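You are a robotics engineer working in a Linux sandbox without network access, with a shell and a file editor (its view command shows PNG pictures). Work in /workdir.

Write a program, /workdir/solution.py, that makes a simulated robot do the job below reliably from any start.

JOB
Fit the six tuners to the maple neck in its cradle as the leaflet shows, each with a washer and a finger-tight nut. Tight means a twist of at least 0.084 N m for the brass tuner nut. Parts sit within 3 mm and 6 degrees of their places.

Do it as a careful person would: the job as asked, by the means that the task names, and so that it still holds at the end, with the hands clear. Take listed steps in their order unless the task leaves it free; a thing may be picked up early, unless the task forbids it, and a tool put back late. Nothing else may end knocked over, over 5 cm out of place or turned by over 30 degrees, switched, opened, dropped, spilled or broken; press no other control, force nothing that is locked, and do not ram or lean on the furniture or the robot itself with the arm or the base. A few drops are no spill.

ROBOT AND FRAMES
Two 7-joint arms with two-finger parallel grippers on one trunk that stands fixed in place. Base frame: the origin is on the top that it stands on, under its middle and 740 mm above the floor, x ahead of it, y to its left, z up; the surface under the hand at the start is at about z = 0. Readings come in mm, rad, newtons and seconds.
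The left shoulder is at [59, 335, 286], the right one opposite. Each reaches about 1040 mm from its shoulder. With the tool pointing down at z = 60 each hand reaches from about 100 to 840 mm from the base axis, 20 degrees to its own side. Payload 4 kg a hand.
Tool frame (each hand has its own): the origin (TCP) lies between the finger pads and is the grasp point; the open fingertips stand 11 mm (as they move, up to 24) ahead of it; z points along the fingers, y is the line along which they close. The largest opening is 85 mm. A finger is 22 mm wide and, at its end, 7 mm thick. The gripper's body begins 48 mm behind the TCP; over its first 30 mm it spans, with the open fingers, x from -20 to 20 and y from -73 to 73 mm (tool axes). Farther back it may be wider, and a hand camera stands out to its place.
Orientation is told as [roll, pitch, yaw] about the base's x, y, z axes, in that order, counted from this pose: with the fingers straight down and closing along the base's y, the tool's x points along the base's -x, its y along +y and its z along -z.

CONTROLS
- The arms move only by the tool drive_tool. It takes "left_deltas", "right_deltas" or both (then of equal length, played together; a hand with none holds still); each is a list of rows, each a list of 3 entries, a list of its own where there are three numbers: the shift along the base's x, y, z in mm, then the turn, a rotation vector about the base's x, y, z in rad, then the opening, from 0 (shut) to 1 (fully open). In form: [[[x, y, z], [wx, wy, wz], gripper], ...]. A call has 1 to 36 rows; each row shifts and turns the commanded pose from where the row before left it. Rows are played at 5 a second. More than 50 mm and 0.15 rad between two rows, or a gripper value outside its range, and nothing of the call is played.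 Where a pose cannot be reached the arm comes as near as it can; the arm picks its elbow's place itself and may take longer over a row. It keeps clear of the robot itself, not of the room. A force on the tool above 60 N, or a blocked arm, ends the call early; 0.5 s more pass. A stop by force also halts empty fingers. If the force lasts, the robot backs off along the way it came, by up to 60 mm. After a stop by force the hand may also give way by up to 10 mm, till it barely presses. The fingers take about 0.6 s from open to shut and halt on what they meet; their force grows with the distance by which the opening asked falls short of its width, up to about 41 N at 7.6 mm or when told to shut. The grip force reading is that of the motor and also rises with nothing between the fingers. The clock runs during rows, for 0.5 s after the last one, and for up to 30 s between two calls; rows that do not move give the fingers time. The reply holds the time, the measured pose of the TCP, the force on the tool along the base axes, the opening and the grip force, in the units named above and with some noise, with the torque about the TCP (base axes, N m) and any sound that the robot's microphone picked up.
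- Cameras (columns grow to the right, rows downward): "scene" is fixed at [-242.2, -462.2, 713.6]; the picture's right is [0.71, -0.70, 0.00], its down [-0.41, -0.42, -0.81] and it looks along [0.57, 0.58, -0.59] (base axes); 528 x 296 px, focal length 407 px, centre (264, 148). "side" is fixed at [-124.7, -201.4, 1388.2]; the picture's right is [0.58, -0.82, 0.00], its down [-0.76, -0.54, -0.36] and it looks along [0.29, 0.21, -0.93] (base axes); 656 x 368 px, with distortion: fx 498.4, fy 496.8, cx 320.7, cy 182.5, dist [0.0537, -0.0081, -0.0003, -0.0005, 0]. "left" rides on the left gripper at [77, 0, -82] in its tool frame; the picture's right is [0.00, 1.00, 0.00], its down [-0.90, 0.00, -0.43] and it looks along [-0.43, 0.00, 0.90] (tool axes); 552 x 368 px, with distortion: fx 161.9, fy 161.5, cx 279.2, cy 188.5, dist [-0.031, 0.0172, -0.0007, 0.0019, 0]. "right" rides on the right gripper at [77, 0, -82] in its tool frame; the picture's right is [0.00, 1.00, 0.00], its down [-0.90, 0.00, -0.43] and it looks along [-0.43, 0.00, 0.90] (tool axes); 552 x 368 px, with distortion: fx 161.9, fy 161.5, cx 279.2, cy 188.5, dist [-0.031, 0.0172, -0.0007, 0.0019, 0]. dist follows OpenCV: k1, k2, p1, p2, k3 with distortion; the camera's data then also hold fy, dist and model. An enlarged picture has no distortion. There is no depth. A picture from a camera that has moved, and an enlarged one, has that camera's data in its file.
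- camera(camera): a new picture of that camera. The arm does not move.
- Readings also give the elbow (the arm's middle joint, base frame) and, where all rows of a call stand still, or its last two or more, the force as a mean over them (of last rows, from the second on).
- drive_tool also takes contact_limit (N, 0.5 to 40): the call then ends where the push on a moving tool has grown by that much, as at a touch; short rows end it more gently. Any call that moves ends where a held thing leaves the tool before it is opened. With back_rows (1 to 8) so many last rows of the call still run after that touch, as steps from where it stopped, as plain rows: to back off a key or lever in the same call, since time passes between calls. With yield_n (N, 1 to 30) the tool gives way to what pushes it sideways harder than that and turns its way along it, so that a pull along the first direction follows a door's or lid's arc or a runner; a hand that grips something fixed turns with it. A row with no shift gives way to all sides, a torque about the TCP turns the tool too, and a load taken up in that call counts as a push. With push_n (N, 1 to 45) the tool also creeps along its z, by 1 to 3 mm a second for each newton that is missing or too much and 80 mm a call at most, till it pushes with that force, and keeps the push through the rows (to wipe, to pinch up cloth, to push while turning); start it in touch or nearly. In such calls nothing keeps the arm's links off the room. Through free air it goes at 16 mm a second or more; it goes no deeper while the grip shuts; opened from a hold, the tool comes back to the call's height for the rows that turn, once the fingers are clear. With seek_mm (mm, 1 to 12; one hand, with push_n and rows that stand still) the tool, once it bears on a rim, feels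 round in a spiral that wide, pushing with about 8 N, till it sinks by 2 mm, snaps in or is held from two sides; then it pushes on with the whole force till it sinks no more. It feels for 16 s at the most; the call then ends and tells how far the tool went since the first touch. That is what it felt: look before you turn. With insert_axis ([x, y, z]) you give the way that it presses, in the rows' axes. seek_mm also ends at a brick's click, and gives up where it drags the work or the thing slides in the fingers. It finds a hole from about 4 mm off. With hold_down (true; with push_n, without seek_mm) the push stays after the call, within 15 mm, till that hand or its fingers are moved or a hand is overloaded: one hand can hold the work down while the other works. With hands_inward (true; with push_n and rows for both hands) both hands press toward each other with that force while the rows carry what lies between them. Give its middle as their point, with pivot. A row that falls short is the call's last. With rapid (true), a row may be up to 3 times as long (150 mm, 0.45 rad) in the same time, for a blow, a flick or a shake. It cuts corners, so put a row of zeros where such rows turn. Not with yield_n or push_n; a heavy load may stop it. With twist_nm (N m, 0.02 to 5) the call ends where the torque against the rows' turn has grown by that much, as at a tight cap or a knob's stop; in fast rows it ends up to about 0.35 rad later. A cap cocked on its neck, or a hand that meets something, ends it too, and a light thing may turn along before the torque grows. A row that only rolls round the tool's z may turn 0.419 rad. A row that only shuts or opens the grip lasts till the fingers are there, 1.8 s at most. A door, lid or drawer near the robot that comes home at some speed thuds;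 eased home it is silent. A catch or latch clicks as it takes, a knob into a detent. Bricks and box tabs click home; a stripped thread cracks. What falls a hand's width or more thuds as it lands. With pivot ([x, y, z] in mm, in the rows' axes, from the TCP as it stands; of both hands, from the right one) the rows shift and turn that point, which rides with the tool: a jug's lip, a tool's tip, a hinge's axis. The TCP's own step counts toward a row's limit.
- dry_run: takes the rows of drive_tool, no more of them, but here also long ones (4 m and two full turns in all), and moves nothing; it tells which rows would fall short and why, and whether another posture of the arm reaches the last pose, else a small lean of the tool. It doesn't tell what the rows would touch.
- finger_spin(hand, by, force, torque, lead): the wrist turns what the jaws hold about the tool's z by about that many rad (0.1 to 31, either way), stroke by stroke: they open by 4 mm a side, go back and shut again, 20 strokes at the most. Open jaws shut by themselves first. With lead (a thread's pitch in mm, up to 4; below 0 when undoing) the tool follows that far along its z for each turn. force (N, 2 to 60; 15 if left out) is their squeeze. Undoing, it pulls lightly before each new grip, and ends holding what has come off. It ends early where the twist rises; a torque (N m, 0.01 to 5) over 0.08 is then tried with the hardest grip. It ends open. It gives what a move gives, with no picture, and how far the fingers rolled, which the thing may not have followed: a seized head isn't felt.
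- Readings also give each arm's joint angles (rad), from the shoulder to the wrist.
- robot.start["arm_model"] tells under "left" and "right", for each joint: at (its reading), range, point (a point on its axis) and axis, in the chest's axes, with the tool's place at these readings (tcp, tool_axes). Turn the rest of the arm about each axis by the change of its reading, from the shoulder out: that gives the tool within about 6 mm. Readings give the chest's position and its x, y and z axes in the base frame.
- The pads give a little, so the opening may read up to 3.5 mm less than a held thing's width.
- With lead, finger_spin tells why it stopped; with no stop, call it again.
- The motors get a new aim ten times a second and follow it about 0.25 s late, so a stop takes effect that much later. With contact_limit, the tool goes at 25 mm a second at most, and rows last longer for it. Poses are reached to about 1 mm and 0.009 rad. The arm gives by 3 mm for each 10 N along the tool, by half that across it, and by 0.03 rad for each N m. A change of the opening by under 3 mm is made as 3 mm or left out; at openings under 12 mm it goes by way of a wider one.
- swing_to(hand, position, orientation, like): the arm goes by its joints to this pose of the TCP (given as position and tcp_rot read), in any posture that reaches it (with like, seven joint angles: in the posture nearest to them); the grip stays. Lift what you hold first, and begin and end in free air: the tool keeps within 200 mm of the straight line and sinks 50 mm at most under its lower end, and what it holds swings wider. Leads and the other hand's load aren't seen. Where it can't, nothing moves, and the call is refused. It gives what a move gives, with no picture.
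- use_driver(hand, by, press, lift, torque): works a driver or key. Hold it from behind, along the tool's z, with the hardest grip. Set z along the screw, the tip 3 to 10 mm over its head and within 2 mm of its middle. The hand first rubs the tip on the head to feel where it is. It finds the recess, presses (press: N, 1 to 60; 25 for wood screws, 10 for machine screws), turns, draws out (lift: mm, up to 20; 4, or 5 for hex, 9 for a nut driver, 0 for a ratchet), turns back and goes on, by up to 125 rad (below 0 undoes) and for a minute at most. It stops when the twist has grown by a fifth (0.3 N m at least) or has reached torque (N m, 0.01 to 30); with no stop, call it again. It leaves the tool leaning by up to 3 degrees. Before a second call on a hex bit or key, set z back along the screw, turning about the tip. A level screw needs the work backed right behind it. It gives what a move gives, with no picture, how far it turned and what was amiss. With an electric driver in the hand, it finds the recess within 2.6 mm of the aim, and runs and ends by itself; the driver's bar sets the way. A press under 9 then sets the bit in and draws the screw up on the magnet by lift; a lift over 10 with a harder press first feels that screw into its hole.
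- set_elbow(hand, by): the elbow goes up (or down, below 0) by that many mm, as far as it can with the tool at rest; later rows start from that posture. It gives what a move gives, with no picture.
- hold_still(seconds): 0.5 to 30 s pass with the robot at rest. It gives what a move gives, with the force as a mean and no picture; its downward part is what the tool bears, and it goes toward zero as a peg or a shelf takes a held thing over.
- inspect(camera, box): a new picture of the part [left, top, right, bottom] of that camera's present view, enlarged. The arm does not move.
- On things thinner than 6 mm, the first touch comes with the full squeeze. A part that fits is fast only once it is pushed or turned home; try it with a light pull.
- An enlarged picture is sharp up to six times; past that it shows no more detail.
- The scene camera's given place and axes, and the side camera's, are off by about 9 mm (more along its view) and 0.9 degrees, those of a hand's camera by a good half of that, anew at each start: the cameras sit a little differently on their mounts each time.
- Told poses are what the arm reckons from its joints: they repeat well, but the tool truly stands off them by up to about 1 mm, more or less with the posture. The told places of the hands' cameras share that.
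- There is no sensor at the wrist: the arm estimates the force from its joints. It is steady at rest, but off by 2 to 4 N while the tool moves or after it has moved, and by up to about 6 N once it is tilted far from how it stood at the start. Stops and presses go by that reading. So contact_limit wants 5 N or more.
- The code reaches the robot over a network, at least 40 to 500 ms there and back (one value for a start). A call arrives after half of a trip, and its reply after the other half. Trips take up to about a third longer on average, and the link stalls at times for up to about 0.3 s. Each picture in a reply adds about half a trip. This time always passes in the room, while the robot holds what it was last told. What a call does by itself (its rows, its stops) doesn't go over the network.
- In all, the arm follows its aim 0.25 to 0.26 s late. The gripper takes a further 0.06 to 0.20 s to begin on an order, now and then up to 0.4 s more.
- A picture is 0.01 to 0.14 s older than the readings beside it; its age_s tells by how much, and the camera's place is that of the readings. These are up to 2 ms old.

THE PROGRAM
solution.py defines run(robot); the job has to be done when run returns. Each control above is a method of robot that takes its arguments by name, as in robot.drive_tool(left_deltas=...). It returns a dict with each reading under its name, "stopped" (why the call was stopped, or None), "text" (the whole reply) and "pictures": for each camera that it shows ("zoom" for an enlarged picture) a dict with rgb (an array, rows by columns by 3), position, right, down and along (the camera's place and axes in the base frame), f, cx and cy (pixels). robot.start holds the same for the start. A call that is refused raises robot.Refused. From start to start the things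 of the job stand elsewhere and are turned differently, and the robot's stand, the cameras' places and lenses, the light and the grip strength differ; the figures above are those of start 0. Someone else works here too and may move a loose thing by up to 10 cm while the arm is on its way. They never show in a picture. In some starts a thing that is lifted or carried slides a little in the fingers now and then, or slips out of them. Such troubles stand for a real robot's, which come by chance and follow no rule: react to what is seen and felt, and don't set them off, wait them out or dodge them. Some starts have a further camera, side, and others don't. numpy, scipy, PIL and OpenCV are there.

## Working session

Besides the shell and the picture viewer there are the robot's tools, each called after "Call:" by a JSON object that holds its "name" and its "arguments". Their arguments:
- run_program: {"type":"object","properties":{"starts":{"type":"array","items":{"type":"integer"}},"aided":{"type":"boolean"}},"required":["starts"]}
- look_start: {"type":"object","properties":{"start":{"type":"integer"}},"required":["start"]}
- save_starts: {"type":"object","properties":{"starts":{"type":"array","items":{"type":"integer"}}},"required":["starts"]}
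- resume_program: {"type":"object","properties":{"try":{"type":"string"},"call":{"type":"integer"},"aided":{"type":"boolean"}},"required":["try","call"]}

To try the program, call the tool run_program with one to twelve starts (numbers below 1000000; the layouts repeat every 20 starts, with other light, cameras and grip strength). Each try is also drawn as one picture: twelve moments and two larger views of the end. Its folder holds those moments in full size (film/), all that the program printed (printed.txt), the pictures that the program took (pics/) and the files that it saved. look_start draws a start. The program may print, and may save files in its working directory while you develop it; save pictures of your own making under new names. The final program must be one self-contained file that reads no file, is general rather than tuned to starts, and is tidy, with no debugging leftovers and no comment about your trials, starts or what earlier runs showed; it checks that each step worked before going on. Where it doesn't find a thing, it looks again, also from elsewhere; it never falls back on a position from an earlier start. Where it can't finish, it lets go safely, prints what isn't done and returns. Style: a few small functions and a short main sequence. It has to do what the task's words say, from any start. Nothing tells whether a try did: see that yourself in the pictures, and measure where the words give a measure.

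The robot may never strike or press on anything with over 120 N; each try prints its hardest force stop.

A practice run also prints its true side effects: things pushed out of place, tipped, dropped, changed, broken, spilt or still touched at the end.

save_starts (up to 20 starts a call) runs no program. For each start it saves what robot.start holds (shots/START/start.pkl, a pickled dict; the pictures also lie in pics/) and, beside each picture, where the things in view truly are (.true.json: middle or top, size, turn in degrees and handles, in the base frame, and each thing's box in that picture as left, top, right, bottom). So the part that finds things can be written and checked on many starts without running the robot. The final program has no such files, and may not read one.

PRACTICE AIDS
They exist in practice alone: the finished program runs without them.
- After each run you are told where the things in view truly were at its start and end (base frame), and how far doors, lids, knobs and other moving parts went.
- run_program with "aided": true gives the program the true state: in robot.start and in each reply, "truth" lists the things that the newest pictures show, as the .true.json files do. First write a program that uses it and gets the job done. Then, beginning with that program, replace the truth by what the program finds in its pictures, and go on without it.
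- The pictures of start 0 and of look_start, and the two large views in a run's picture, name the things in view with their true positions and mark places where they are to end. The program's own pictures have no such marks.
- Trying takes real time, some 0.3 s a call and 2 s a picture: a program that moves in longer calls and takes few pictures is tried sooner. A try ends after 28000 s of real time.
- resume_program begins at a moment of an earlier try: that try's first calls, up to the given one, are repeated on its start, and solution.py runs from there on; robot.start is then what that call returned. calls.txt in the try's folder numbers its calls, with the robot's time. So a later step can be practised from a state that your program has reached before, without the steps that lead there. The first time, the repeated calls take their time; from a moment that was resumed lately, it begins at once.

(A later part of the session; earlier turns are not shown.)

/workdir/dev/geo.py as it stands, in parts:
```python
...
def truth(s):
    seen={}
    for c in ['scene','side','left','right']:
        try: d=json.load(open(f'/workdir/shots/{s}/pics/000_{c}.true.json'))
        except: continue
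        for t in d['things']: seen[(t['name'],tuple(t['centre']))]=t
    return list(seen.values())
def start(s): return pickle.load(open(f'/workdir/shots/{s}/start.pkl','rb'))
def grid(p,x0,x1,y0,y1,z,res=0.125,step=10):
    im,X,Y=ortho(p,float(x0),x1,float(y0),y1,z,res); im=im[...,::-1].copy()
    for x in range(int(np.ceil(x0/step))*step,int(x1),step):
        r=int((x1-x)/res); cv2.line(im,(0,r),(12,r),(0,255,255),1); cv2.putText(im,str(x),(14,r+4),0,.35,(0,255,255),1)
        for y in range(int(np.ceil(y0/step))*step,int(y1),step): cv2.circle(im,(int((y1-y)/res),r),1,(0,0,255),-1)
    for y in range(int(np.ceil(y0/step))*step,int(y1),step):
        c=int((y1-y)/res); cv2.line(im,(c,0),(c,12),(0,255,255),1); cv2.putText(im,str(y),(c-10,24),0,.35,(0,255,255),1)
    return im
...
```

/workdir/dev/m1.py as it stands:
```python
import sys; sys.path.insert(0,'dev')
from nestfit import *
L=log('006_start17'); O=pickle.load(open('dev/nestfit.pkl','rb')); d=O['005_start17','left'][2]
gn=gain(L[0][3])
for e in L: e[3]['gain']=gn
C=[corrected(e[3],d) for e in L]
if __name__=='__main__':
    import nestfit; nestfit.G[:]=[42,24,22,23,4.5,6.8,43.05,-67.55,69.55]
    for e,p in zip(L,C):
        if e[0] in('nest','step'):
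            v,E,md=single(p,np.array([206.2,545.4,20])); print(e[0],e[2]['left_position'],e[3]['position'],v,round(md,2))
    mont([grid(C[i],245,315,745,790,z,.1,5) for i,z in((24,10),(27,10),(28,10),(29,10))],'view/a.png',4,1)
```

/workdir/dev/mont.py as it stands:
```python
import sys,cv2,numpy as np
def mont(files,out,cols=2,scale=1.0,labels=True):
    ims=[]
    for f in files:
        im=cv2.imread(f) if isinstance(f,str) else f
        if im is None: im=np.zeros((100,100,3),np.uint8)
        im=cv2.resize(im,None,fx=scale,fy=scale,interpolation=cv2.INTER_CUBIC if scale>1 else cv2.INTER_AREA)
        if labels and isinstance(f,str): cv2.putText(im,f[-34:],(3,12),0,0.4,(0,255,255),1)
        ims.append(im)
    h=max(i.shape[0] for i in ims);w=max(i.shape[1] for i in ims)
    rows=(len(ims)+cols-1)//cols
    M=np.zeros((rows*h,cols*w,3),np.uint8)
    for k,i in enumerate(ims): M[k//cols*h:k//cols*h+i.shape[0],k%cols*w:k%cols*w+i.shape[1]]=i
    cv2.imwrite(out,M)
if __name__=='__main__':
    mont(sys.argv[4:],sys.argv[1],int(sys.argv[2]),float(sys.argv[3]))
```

View /workdir/view/a.png

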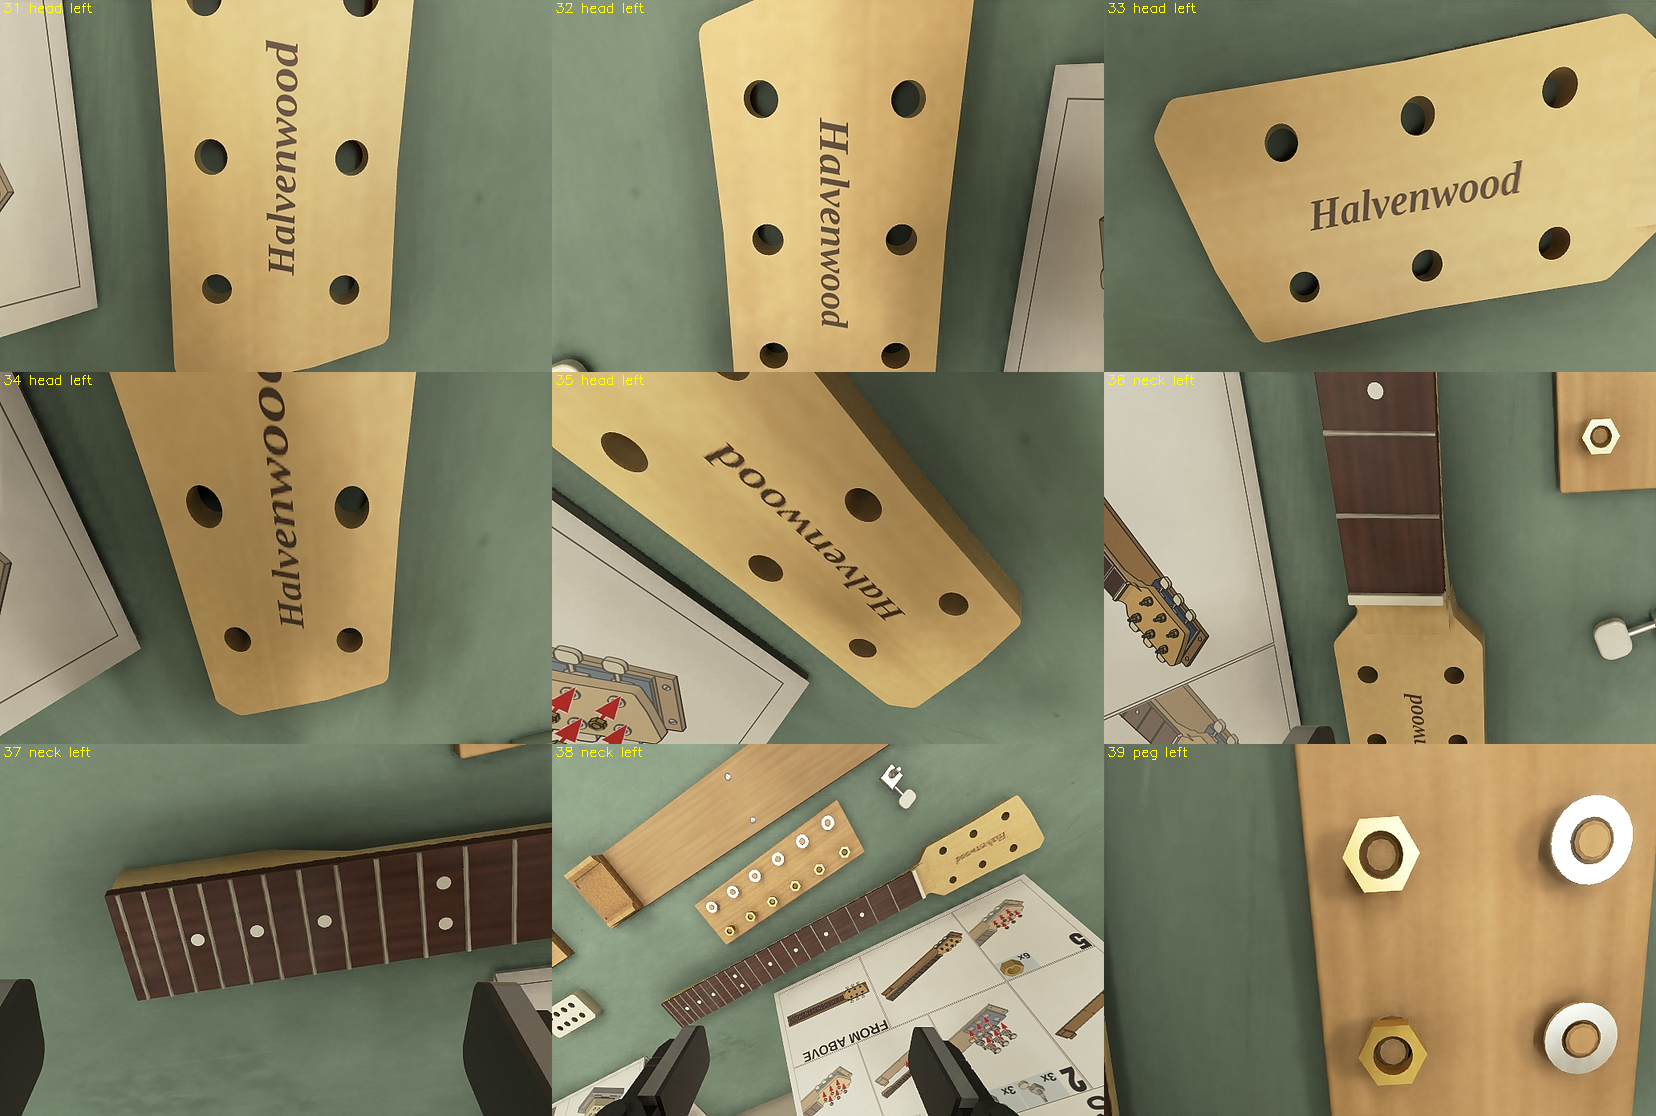

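View /workdir/view/b.png

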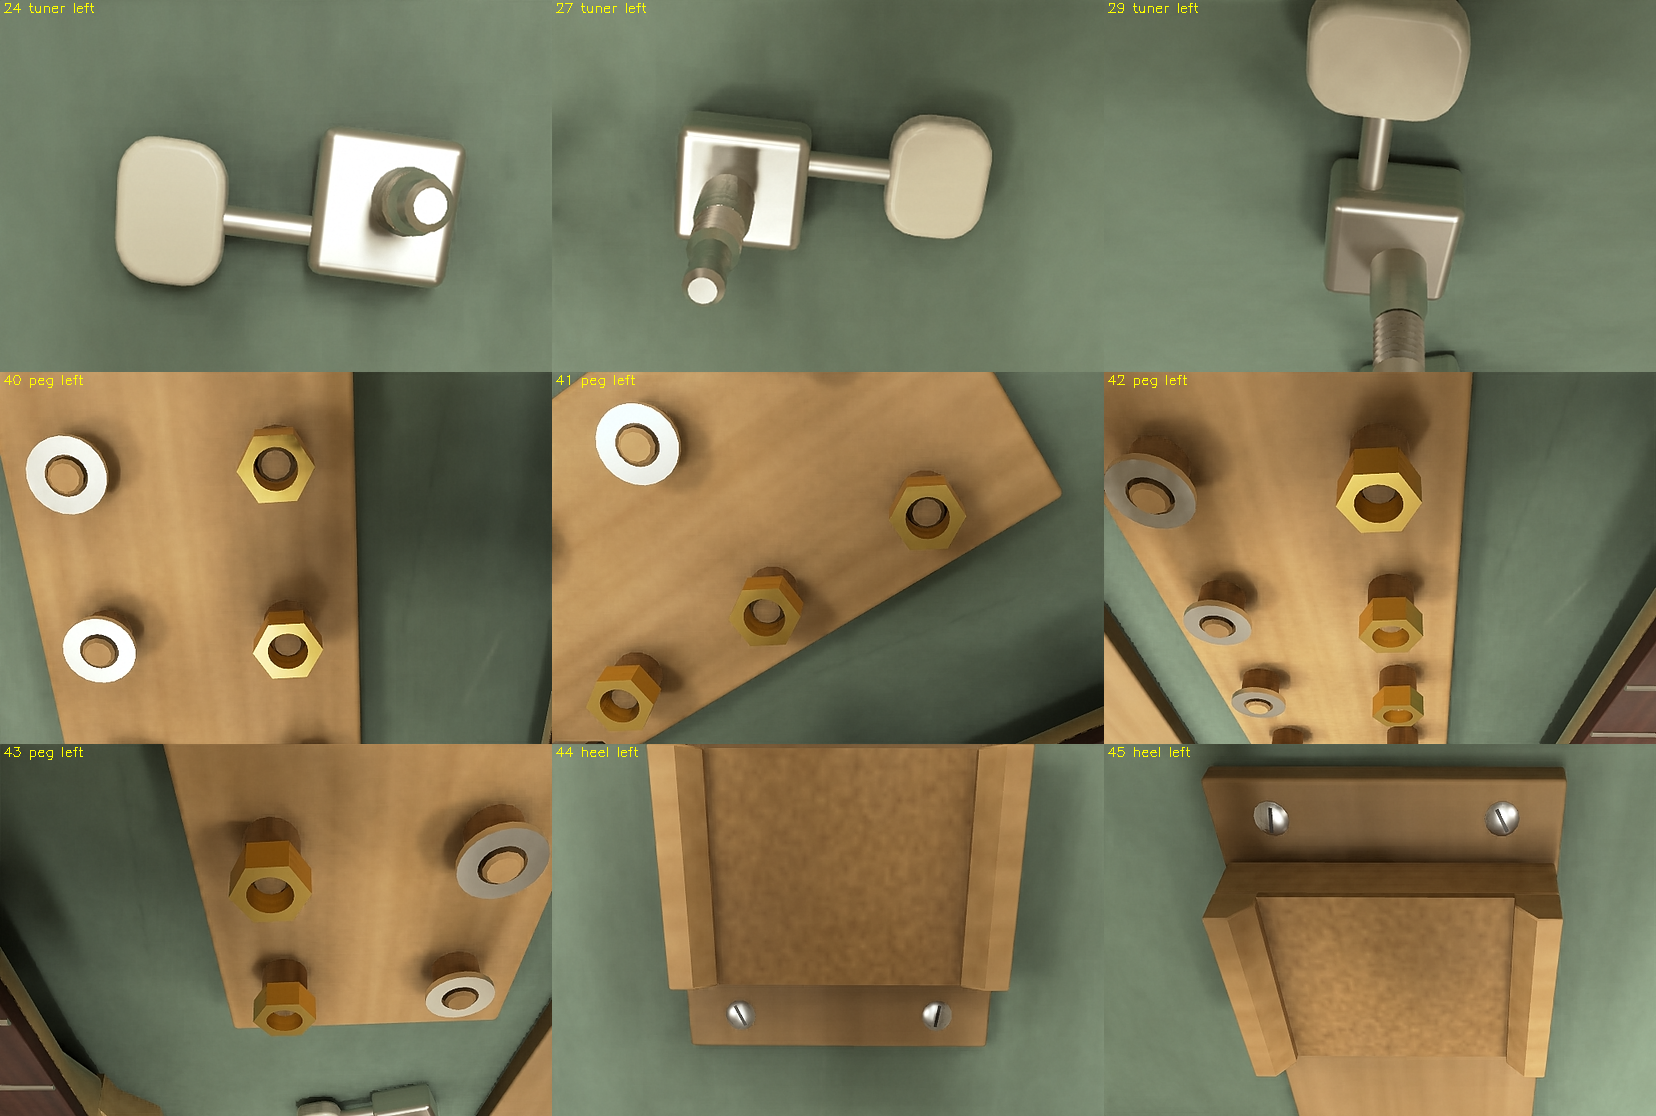

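View /workdir/start0/pics/000_scene.png

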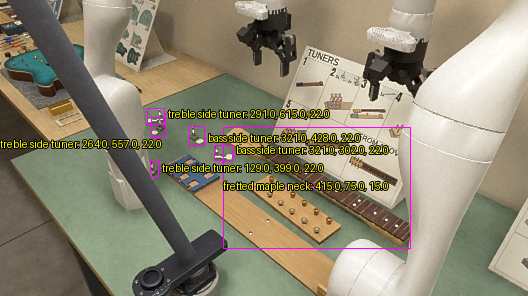

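```bash
cd /workdir; python3 - <<'E'
import sys; sys.path.insert(0,'dev')
from m2 import *
for t in truth(17): print(t)
mont([grid(C[i],370,470,440,640,z,.2,10) for i,z in((31,14),(32,14),(33,14),(35,14))],'view/a.png',2,.9)
E
```

```text
{'name': 'fretted maple neck', 'centre': [417.0, 298.0, 15.0], 'size': [619.0, 78.0, 30.0], 'yaw': -90.0, 'tilt': 0, 'foot_top_z': [0.0, 30.0], 'box': [258, 149, 547, 185]}
{'name': 'bass side tuner', 'centre': [297.0, 463.0, 22.0], 'size': [26.0, 53.0, 44.0], 'yaw': -67.0, 'tilt': 0, 'foot_top_z': [0.0, 45.0], 'box': [486, 89, 541, 125]}
{'name': 'tuner washer', 'centre': [288.0, 364.0, 21.0], 'size': [16.0, 16.0, 2.0], 'yaw': -86.0, 'tilt': 0, 'foot_top_z': [20.0, 22.0], 'box': [450, 100, 461, 110]}
{'name': 'bass side tuner', 'centre': [305.0, 645.0, 22.0], 'size': [26.0, 53.0, 44.0], 'yaw': -68.0, 'tilt': 0, 'foot_top_z': [0.0, 45.0], 'box': [600, 78, 683, 123]}
{'name': 'tuner washer', 'centre': [290.0, 325.0, 21.0], 'size': [16.0, 16.0, 2.0], 'yaw': -86.0, 'tilt': 0, 'foot_top_z': [20.0, 22.0], 'box': [428, 103, 438, 112]}
{'name': 'bass side tuner', 'centre': [194.0, 759.0, 22.0], 'size': [26.0, 53.0, 44.0], 'yaw': 104.0, 'tilt': 0, 'foot_top_z': [0.0, 45.0]}
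{'name': 'tuner washer', 'centre': [293.0, 285.0, 21.0], 'size': [16.0, 16.0, 2.0], 'yaw': -86.0, 'tilt': 0, 'foot_top_z': [20.0, 22.0], 'box': [406, 104, 416, 113]}
{'name': 'treble side tuner', 'centre': [63.0, 588.0, 22.0], 'size': [26.0, 53.0, 44.0], 'yaw': 118.0, 'tilt': 0, 'foot_top_z': [0.0, 45.0]}
{'name': 'tuner washer', 'centre': [295.0, 245.0, 21.0], 'size': [16.0, 16.0, 2.0], 'yaw': -86.0, 'tilt': 0, 'foot_top_z': [20.0, 22.0], 'box': [385, 106, 395, 115]}
{'name': 'treble side tuner', 'centre': [278.0, 766.0, 22.0], 'size': [26.0, 53.0, 44.0], 'yaw': 83.0, 'tilt': 0, 'foot_top_z': [0.0, 45.0]}
{'name': 'tuner washer', 'centre': [298.0, 205.0, 21.0], 'size': [16.0, 16.0, 2.0], 'yaw': -86.0, 'tilt': 0, 'foot_top_z': [20.0, 22.0], 'box': [364, 108, 374, 116]}
{'name': 'treble side tuner', 'centre': [343.0, 901.0, 22.0], 'size': [26.0, 53.0, 44.0], 'yaw': -64.0, 'tilt': 0, 'foot_top_z': [0.0, 45.0]}
{'name': 'tuner washer', 'centre': [300.0, 165.0, 21.0], 'size': [16.0, 16.0, 2.0], 'yaw': -86.0, 'tilt': 0, 'foot_top_z': [20.0, 22.0], 'box': [343, 109, 353, 118]}
{'name': 'brass tuner nut', 'centre': [329.0, 367.0, 23.0], 'size': [13.0, 15.0, 6.0], 'yaw': -86.0, 'tilt': 0, 'foot_top_z': [20.0, 26.0], 'box': [442, 124, 453, 133]}
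{'name': 'brass tuner nut', 'centre': [332.0, 327.0, 23.0], 'size': [13.0, 15.0, 6.0], 'yaw': -86.0, 'tilt': 0, 'foot_top_z': [20.0, 26.0], 'box': [421, 127, 432, 135]}
{'name': 'brass tuner nut', 'centre': [335.0, 287.0, 23.0], 'size': [13.0, 15.0, 6.0], 'yaw': -86.0, 'tilt': 0, 'foot_top_z': [20.0, 26.0], 'box': [401, 128, 411, 136]}
```

View /workdir/view/a.png

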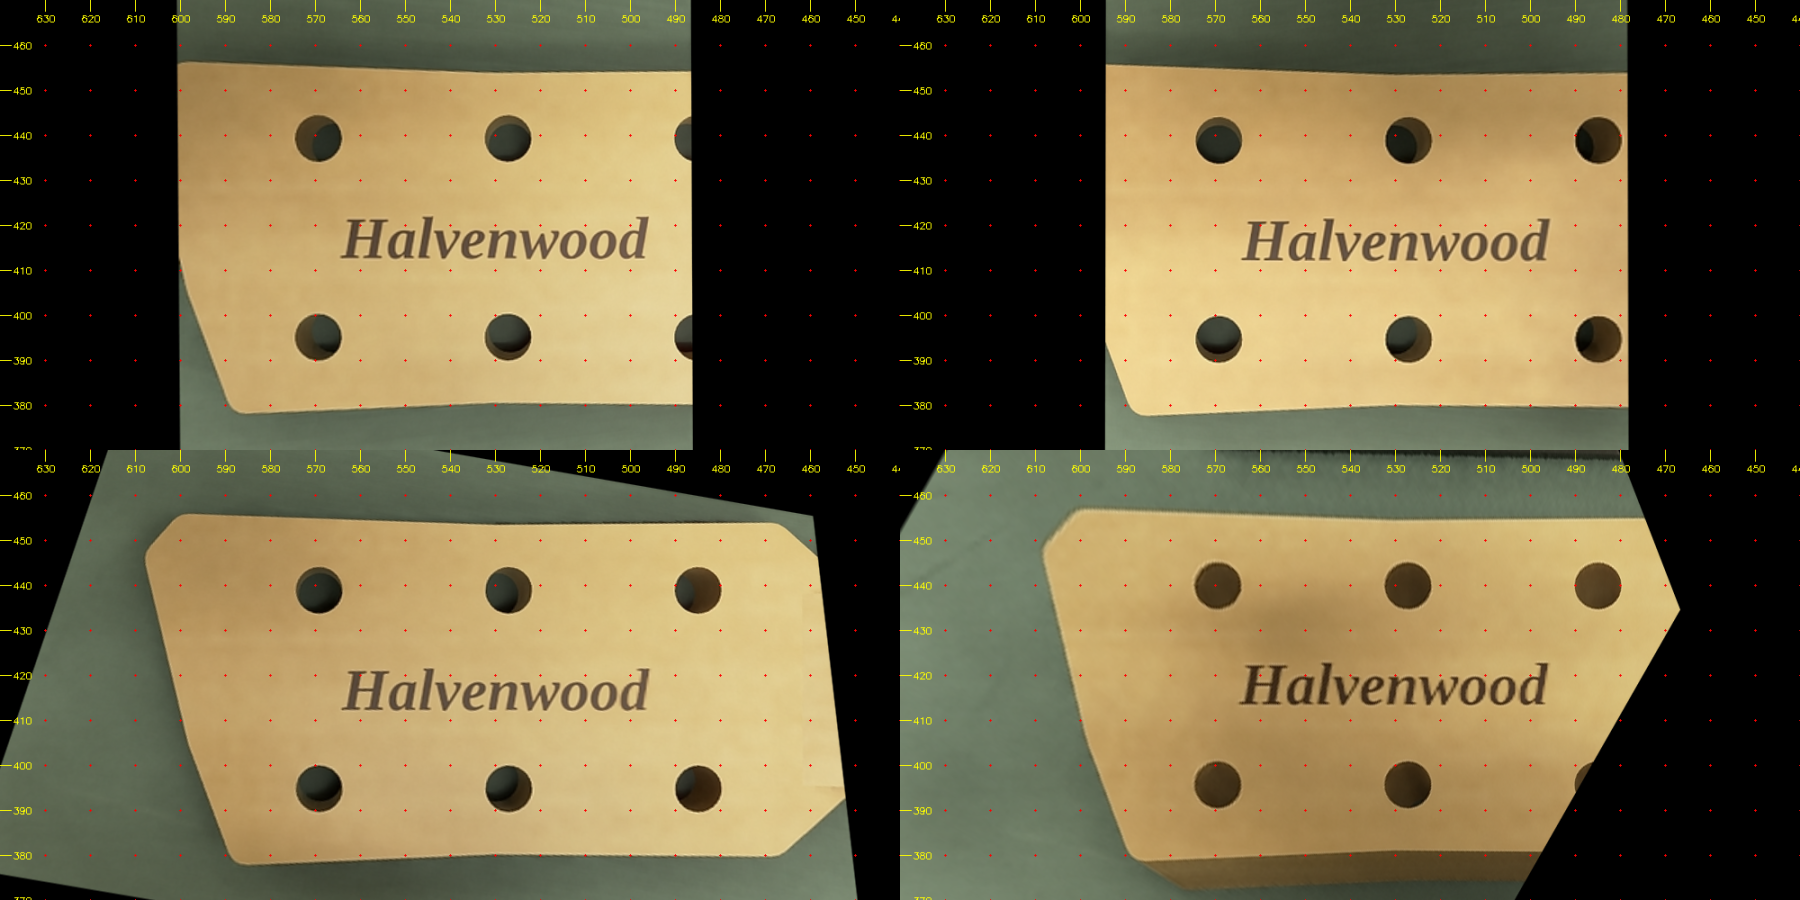

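```bash
cd /workdir; python3 - <<'E'
import sys; sys.path.insert(0,'dev')
from m2 import *
mont([grid(C[i],370,470,y0,y0+350,z,.2,10) for i,z,y0 in((36,29,200),(38,29,200),(37,29,-40),(38,29,-40))],'view/a.png',1,.9)
E
```

```text
(no output)
```

View /workdir/view/a.png

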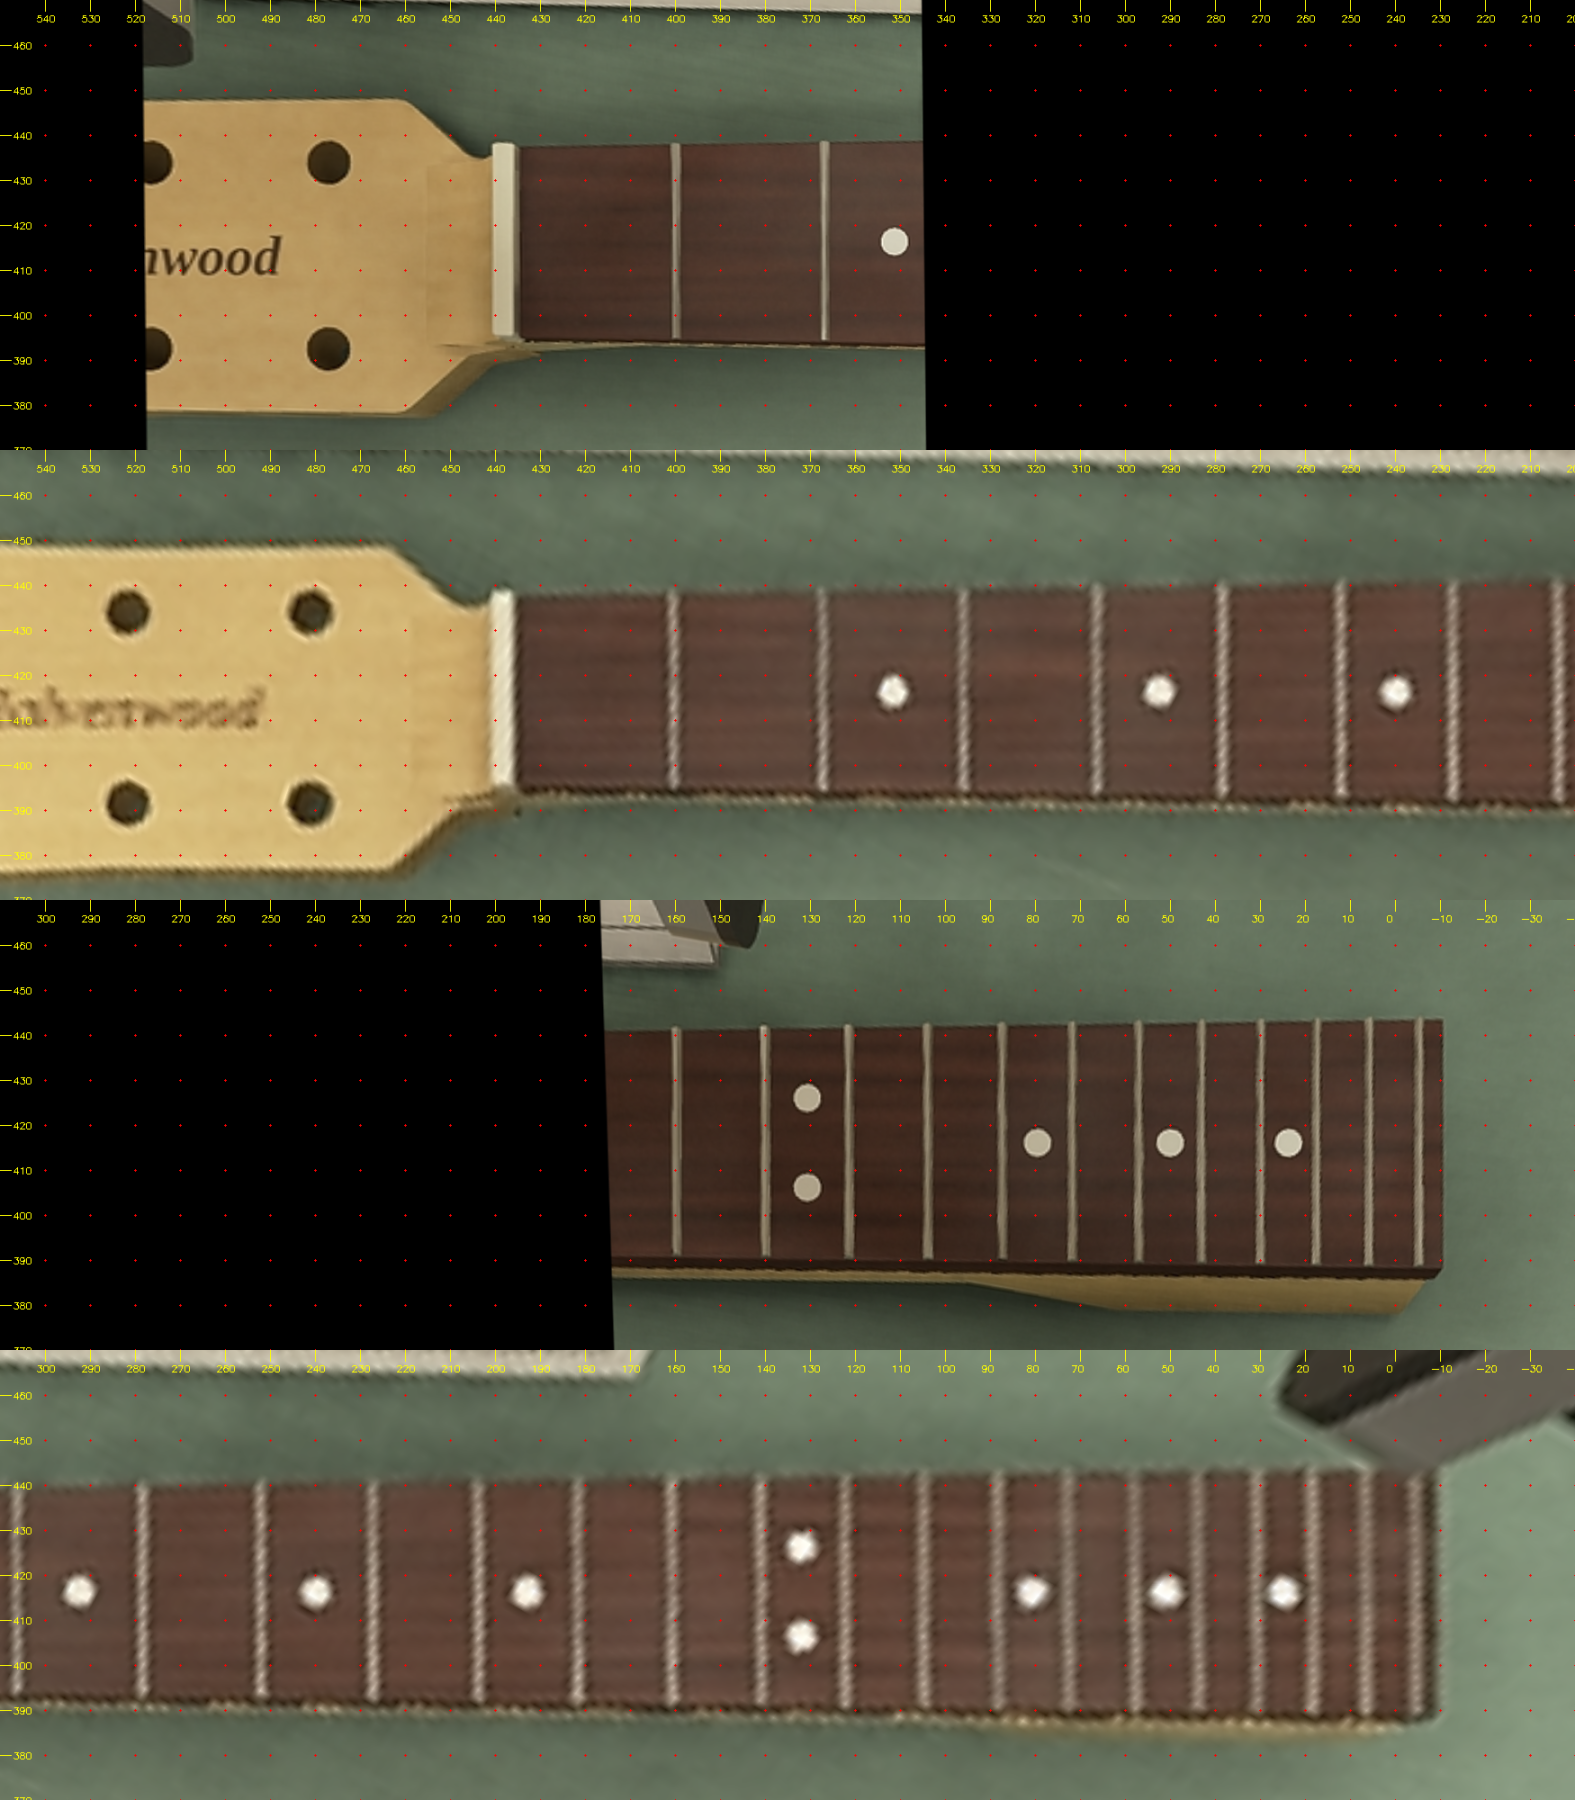

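```bash
cd /workdir; python3 - <<'E'
import sys; sys.path.insert(0,'dev')
from m2 import *
A=[grid(C[i],275,345,315,380,z,.16,5) for i,z in((39,21.6),(40,21.6),(43,21.6),(42,21.6),(39,26),(40,26),(43,26),(42,26))]
mont(A,'view/a.png',4,1)
A=[grid(C[i],160,250,-10,80,z,.2,10) for z in (26,30,36) for i in (44,45)]
mont(A,'view/b.png',3,1)
E
```

```text
(no output)
```

View /workdir/view/a.png

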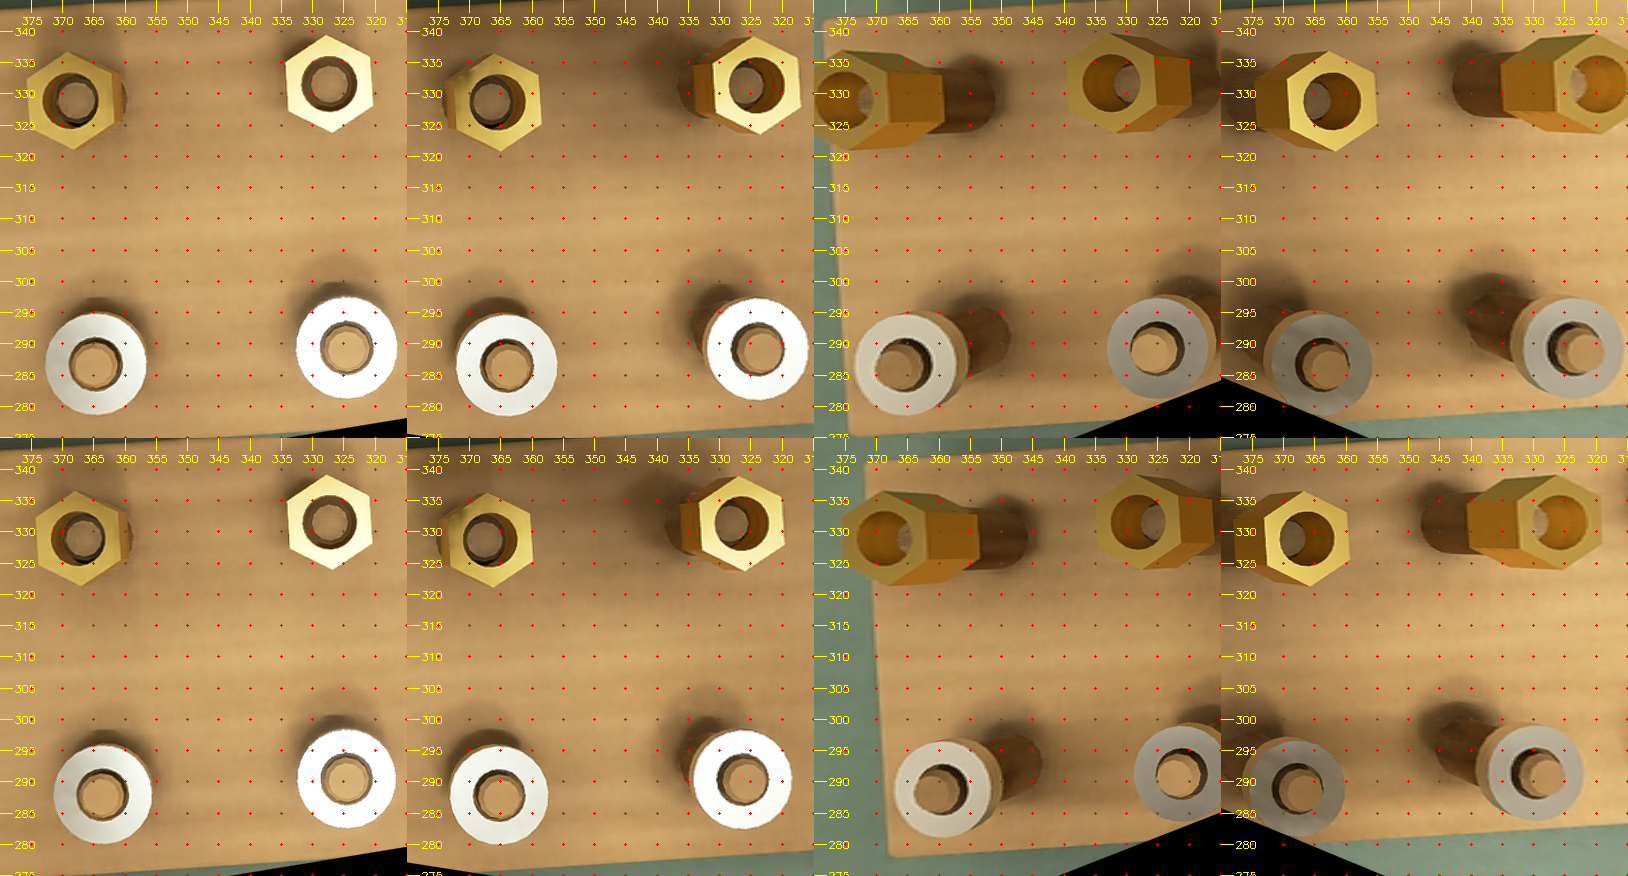

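View /workdir/view/b.png

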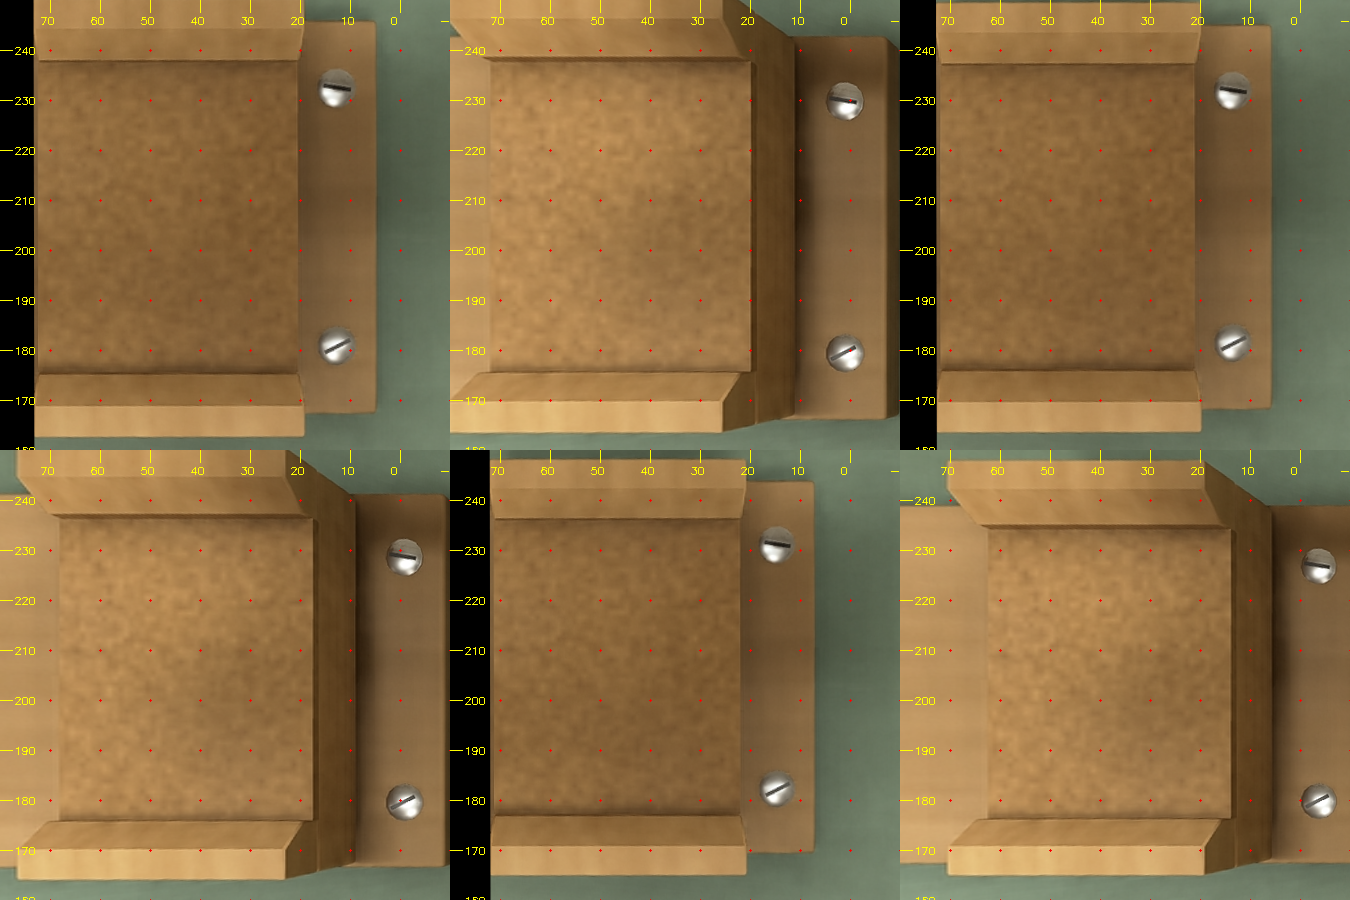

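```bash
cd /workdir
python3 - <<'E'
import sys; sys.path.insert(0,'dev')
from geo import *
from mont import mont
for s in range(20):
    T=truth(s); n=[t for t in T if 'neck' in t['name']][0]
    print(s,n['centre'][:2],n['yaw'],[(t['name'][0],int(t['centre'][0]),int(t['centre'][1])) for t in T if 'side tuner' in t['name']], [(int(t['centre'][0]),int(t['centre'][1])) for t in T if 'washer' in t['name']][::5], 'side' in start(s)['pictures'])
mont([f'shots/{s}/pics/000_scene.png' for s in range(20)],'view/a.png',4,.9)
E
```

```text
0 [415.0, 75.0] -89.0 [('b', 321, 302), ('b', 321, 428), ('b', 175, 526), ('t', 291, 615), ('t', 264, 557), ('t', 129, 399)] [(296, 123), (286, -77)] True
1 [419.0, 314.0] -89.0 [('b', 328, 489), ('b', 318, 752), ('b', 41, 733), ('t', 164, 876), ('t', 109, 633), ('t', 338, 844)] [(284, 368), (283, 168)] True
2 [371.0, 273.0] -91.0 [('b', 125, 690), ('b', 282, 821), ('b', 272, 513), ('t', -38, 663), ('t', 242, 673), ('t', 167, 822)] [(249, 440), (238, 240)] True
3 [467.0, 45.0] -88.0 [('b', 156, 302), ('b', 260, 443), ('b', 148, 583), ('t', 374, 438), ('t', 358, 190), ('t', 300, 546)] [(346, 80), (346, -120)] True
4 [412.0, 358.0] -90.0 [('b', 299, 538), ('b', 362, 841), ('b', 382, 762), ('t', 266, 852), ('t', 22, 659), ('t', 24, 750)] [(292, 377), (295, 177)] True
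5 [462.0, -28.0] -90.0 [('b', 153, 285), ('b', 204, 554), ('b', 380, 168), ('t', 264, 569), ('t', 278, 414), ('t', 333, 428)] [(336, 93), (333, -107)] True
6 [465.0, 113.0] -89.0 [('b', 368, 307), ('b', 460, 502), ('b', 555, 465), ('t', 30, 481), ('t', 304, 502), ('t', 122, 437)] [(336, 174), (344, -26)] True
7 [471.0, -26.0] -89.0 [('b', 376, 180), ('b', 118, 232), ('b', 430, 475), ('t', 210, 396), ('t', 386, 324), ('t', 272, 511)] [(340, 61), (340, -139)] True
8 [424.0, 68.0] -90.0 [('b', 460, 490), ('b', 188, 550), ('b', 273, 521), ('t', 326, 271), ('t', 104, 197), ('t', 229, 439)] [(305, 126), (299, -74)] True
9 [434.0, 30.0] -90.0 [('b', 194, 432), ('b', 301, 601), ('b', 248, 503), ('t', 334, 358), ('t', 129, 224), ('t', 396, 448)] [(314, 102), (311, -98)] True
10 [370.0, 343.0] -88.0 [('b', 281, 560), ('b', 53, 893), ('b', 9, 503), ('t', 199, 763), ('t', 26, 801), ('t', 282, 873)] [(240, 473), (238, 273)] True
11 [429.0, -26.0] -90.0 [('b', 63, 219), ('b', 316, 277), ('b', 34, 444), ('t', 317, 121), ('t', 156, 459), ('t', 296, 365)] [(304, 31), (290, -168)] True
12 [433.0, 85.0] -90.0 [('b', 285, 435), ('b', 112, 474), ('b', 431, 450), ('t', 354, 262), ('t', 213, 520), ('t', 121, 597)] [(300, 87), (314, -112)] True
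13 [370.0, 331.0] -91.0 [('b', 441, 753), ('b', 116, 914), ('b', 278, 908), ('t', 4, 731), ('t', 270, 630), ('t', 256, 696)] [(243, 400), (248, 200)] True
14 [379.0, 406.0] -91.0 [('b', 273, 829), ('b', 108, 798), ('b', 267, 547), ('t', 277, 923), ('t', -21, 531), ('t', -44, 450)] [(252, 420), (248, 220)] True
15 [481.0, 158.0] -89.0 [('b', 370, 295), ('b', 123, 143), ('b', 172, 365), ('t', 345, 370), ('t', 270, 559), ('t', 390, 666)] [(362, 144), (338, -55)] True
16 [369.0, 312.0] -90.0 [('b', -19, 678), ('b', 8, 598), ('b', 207, 819), ('t', 272, 555), ('t', 131, 773), ('t', 129, 917)] [(252, 460), (243, 260)] True
17 [417.0, 298.0] -90.0 [('b', 297, 463), ('b', 305, 645), ('b', 194, 759), ('t', 63, 588), ('t', 278, 766), ('t', 343, 901)] [(288, 364), (300, 165)] True
18 [428.0, 382.0] -89.0 [('b', 131, 750), ('b', 48, 627), ('b', 337, 661), ('t', 248, 795), ('t', 341, 495), ('t', 78, 870)] [(305, 419), (300, 219)] True
19 [433.0, -19.0] -90.0 [('b', 211, 480), ('b', 314, 529), ('b', 491, 489), ('t', 351, 309), ('t', 205, 588), ('t', 280, 393)] [(312, 132), (300, -68)] True
```

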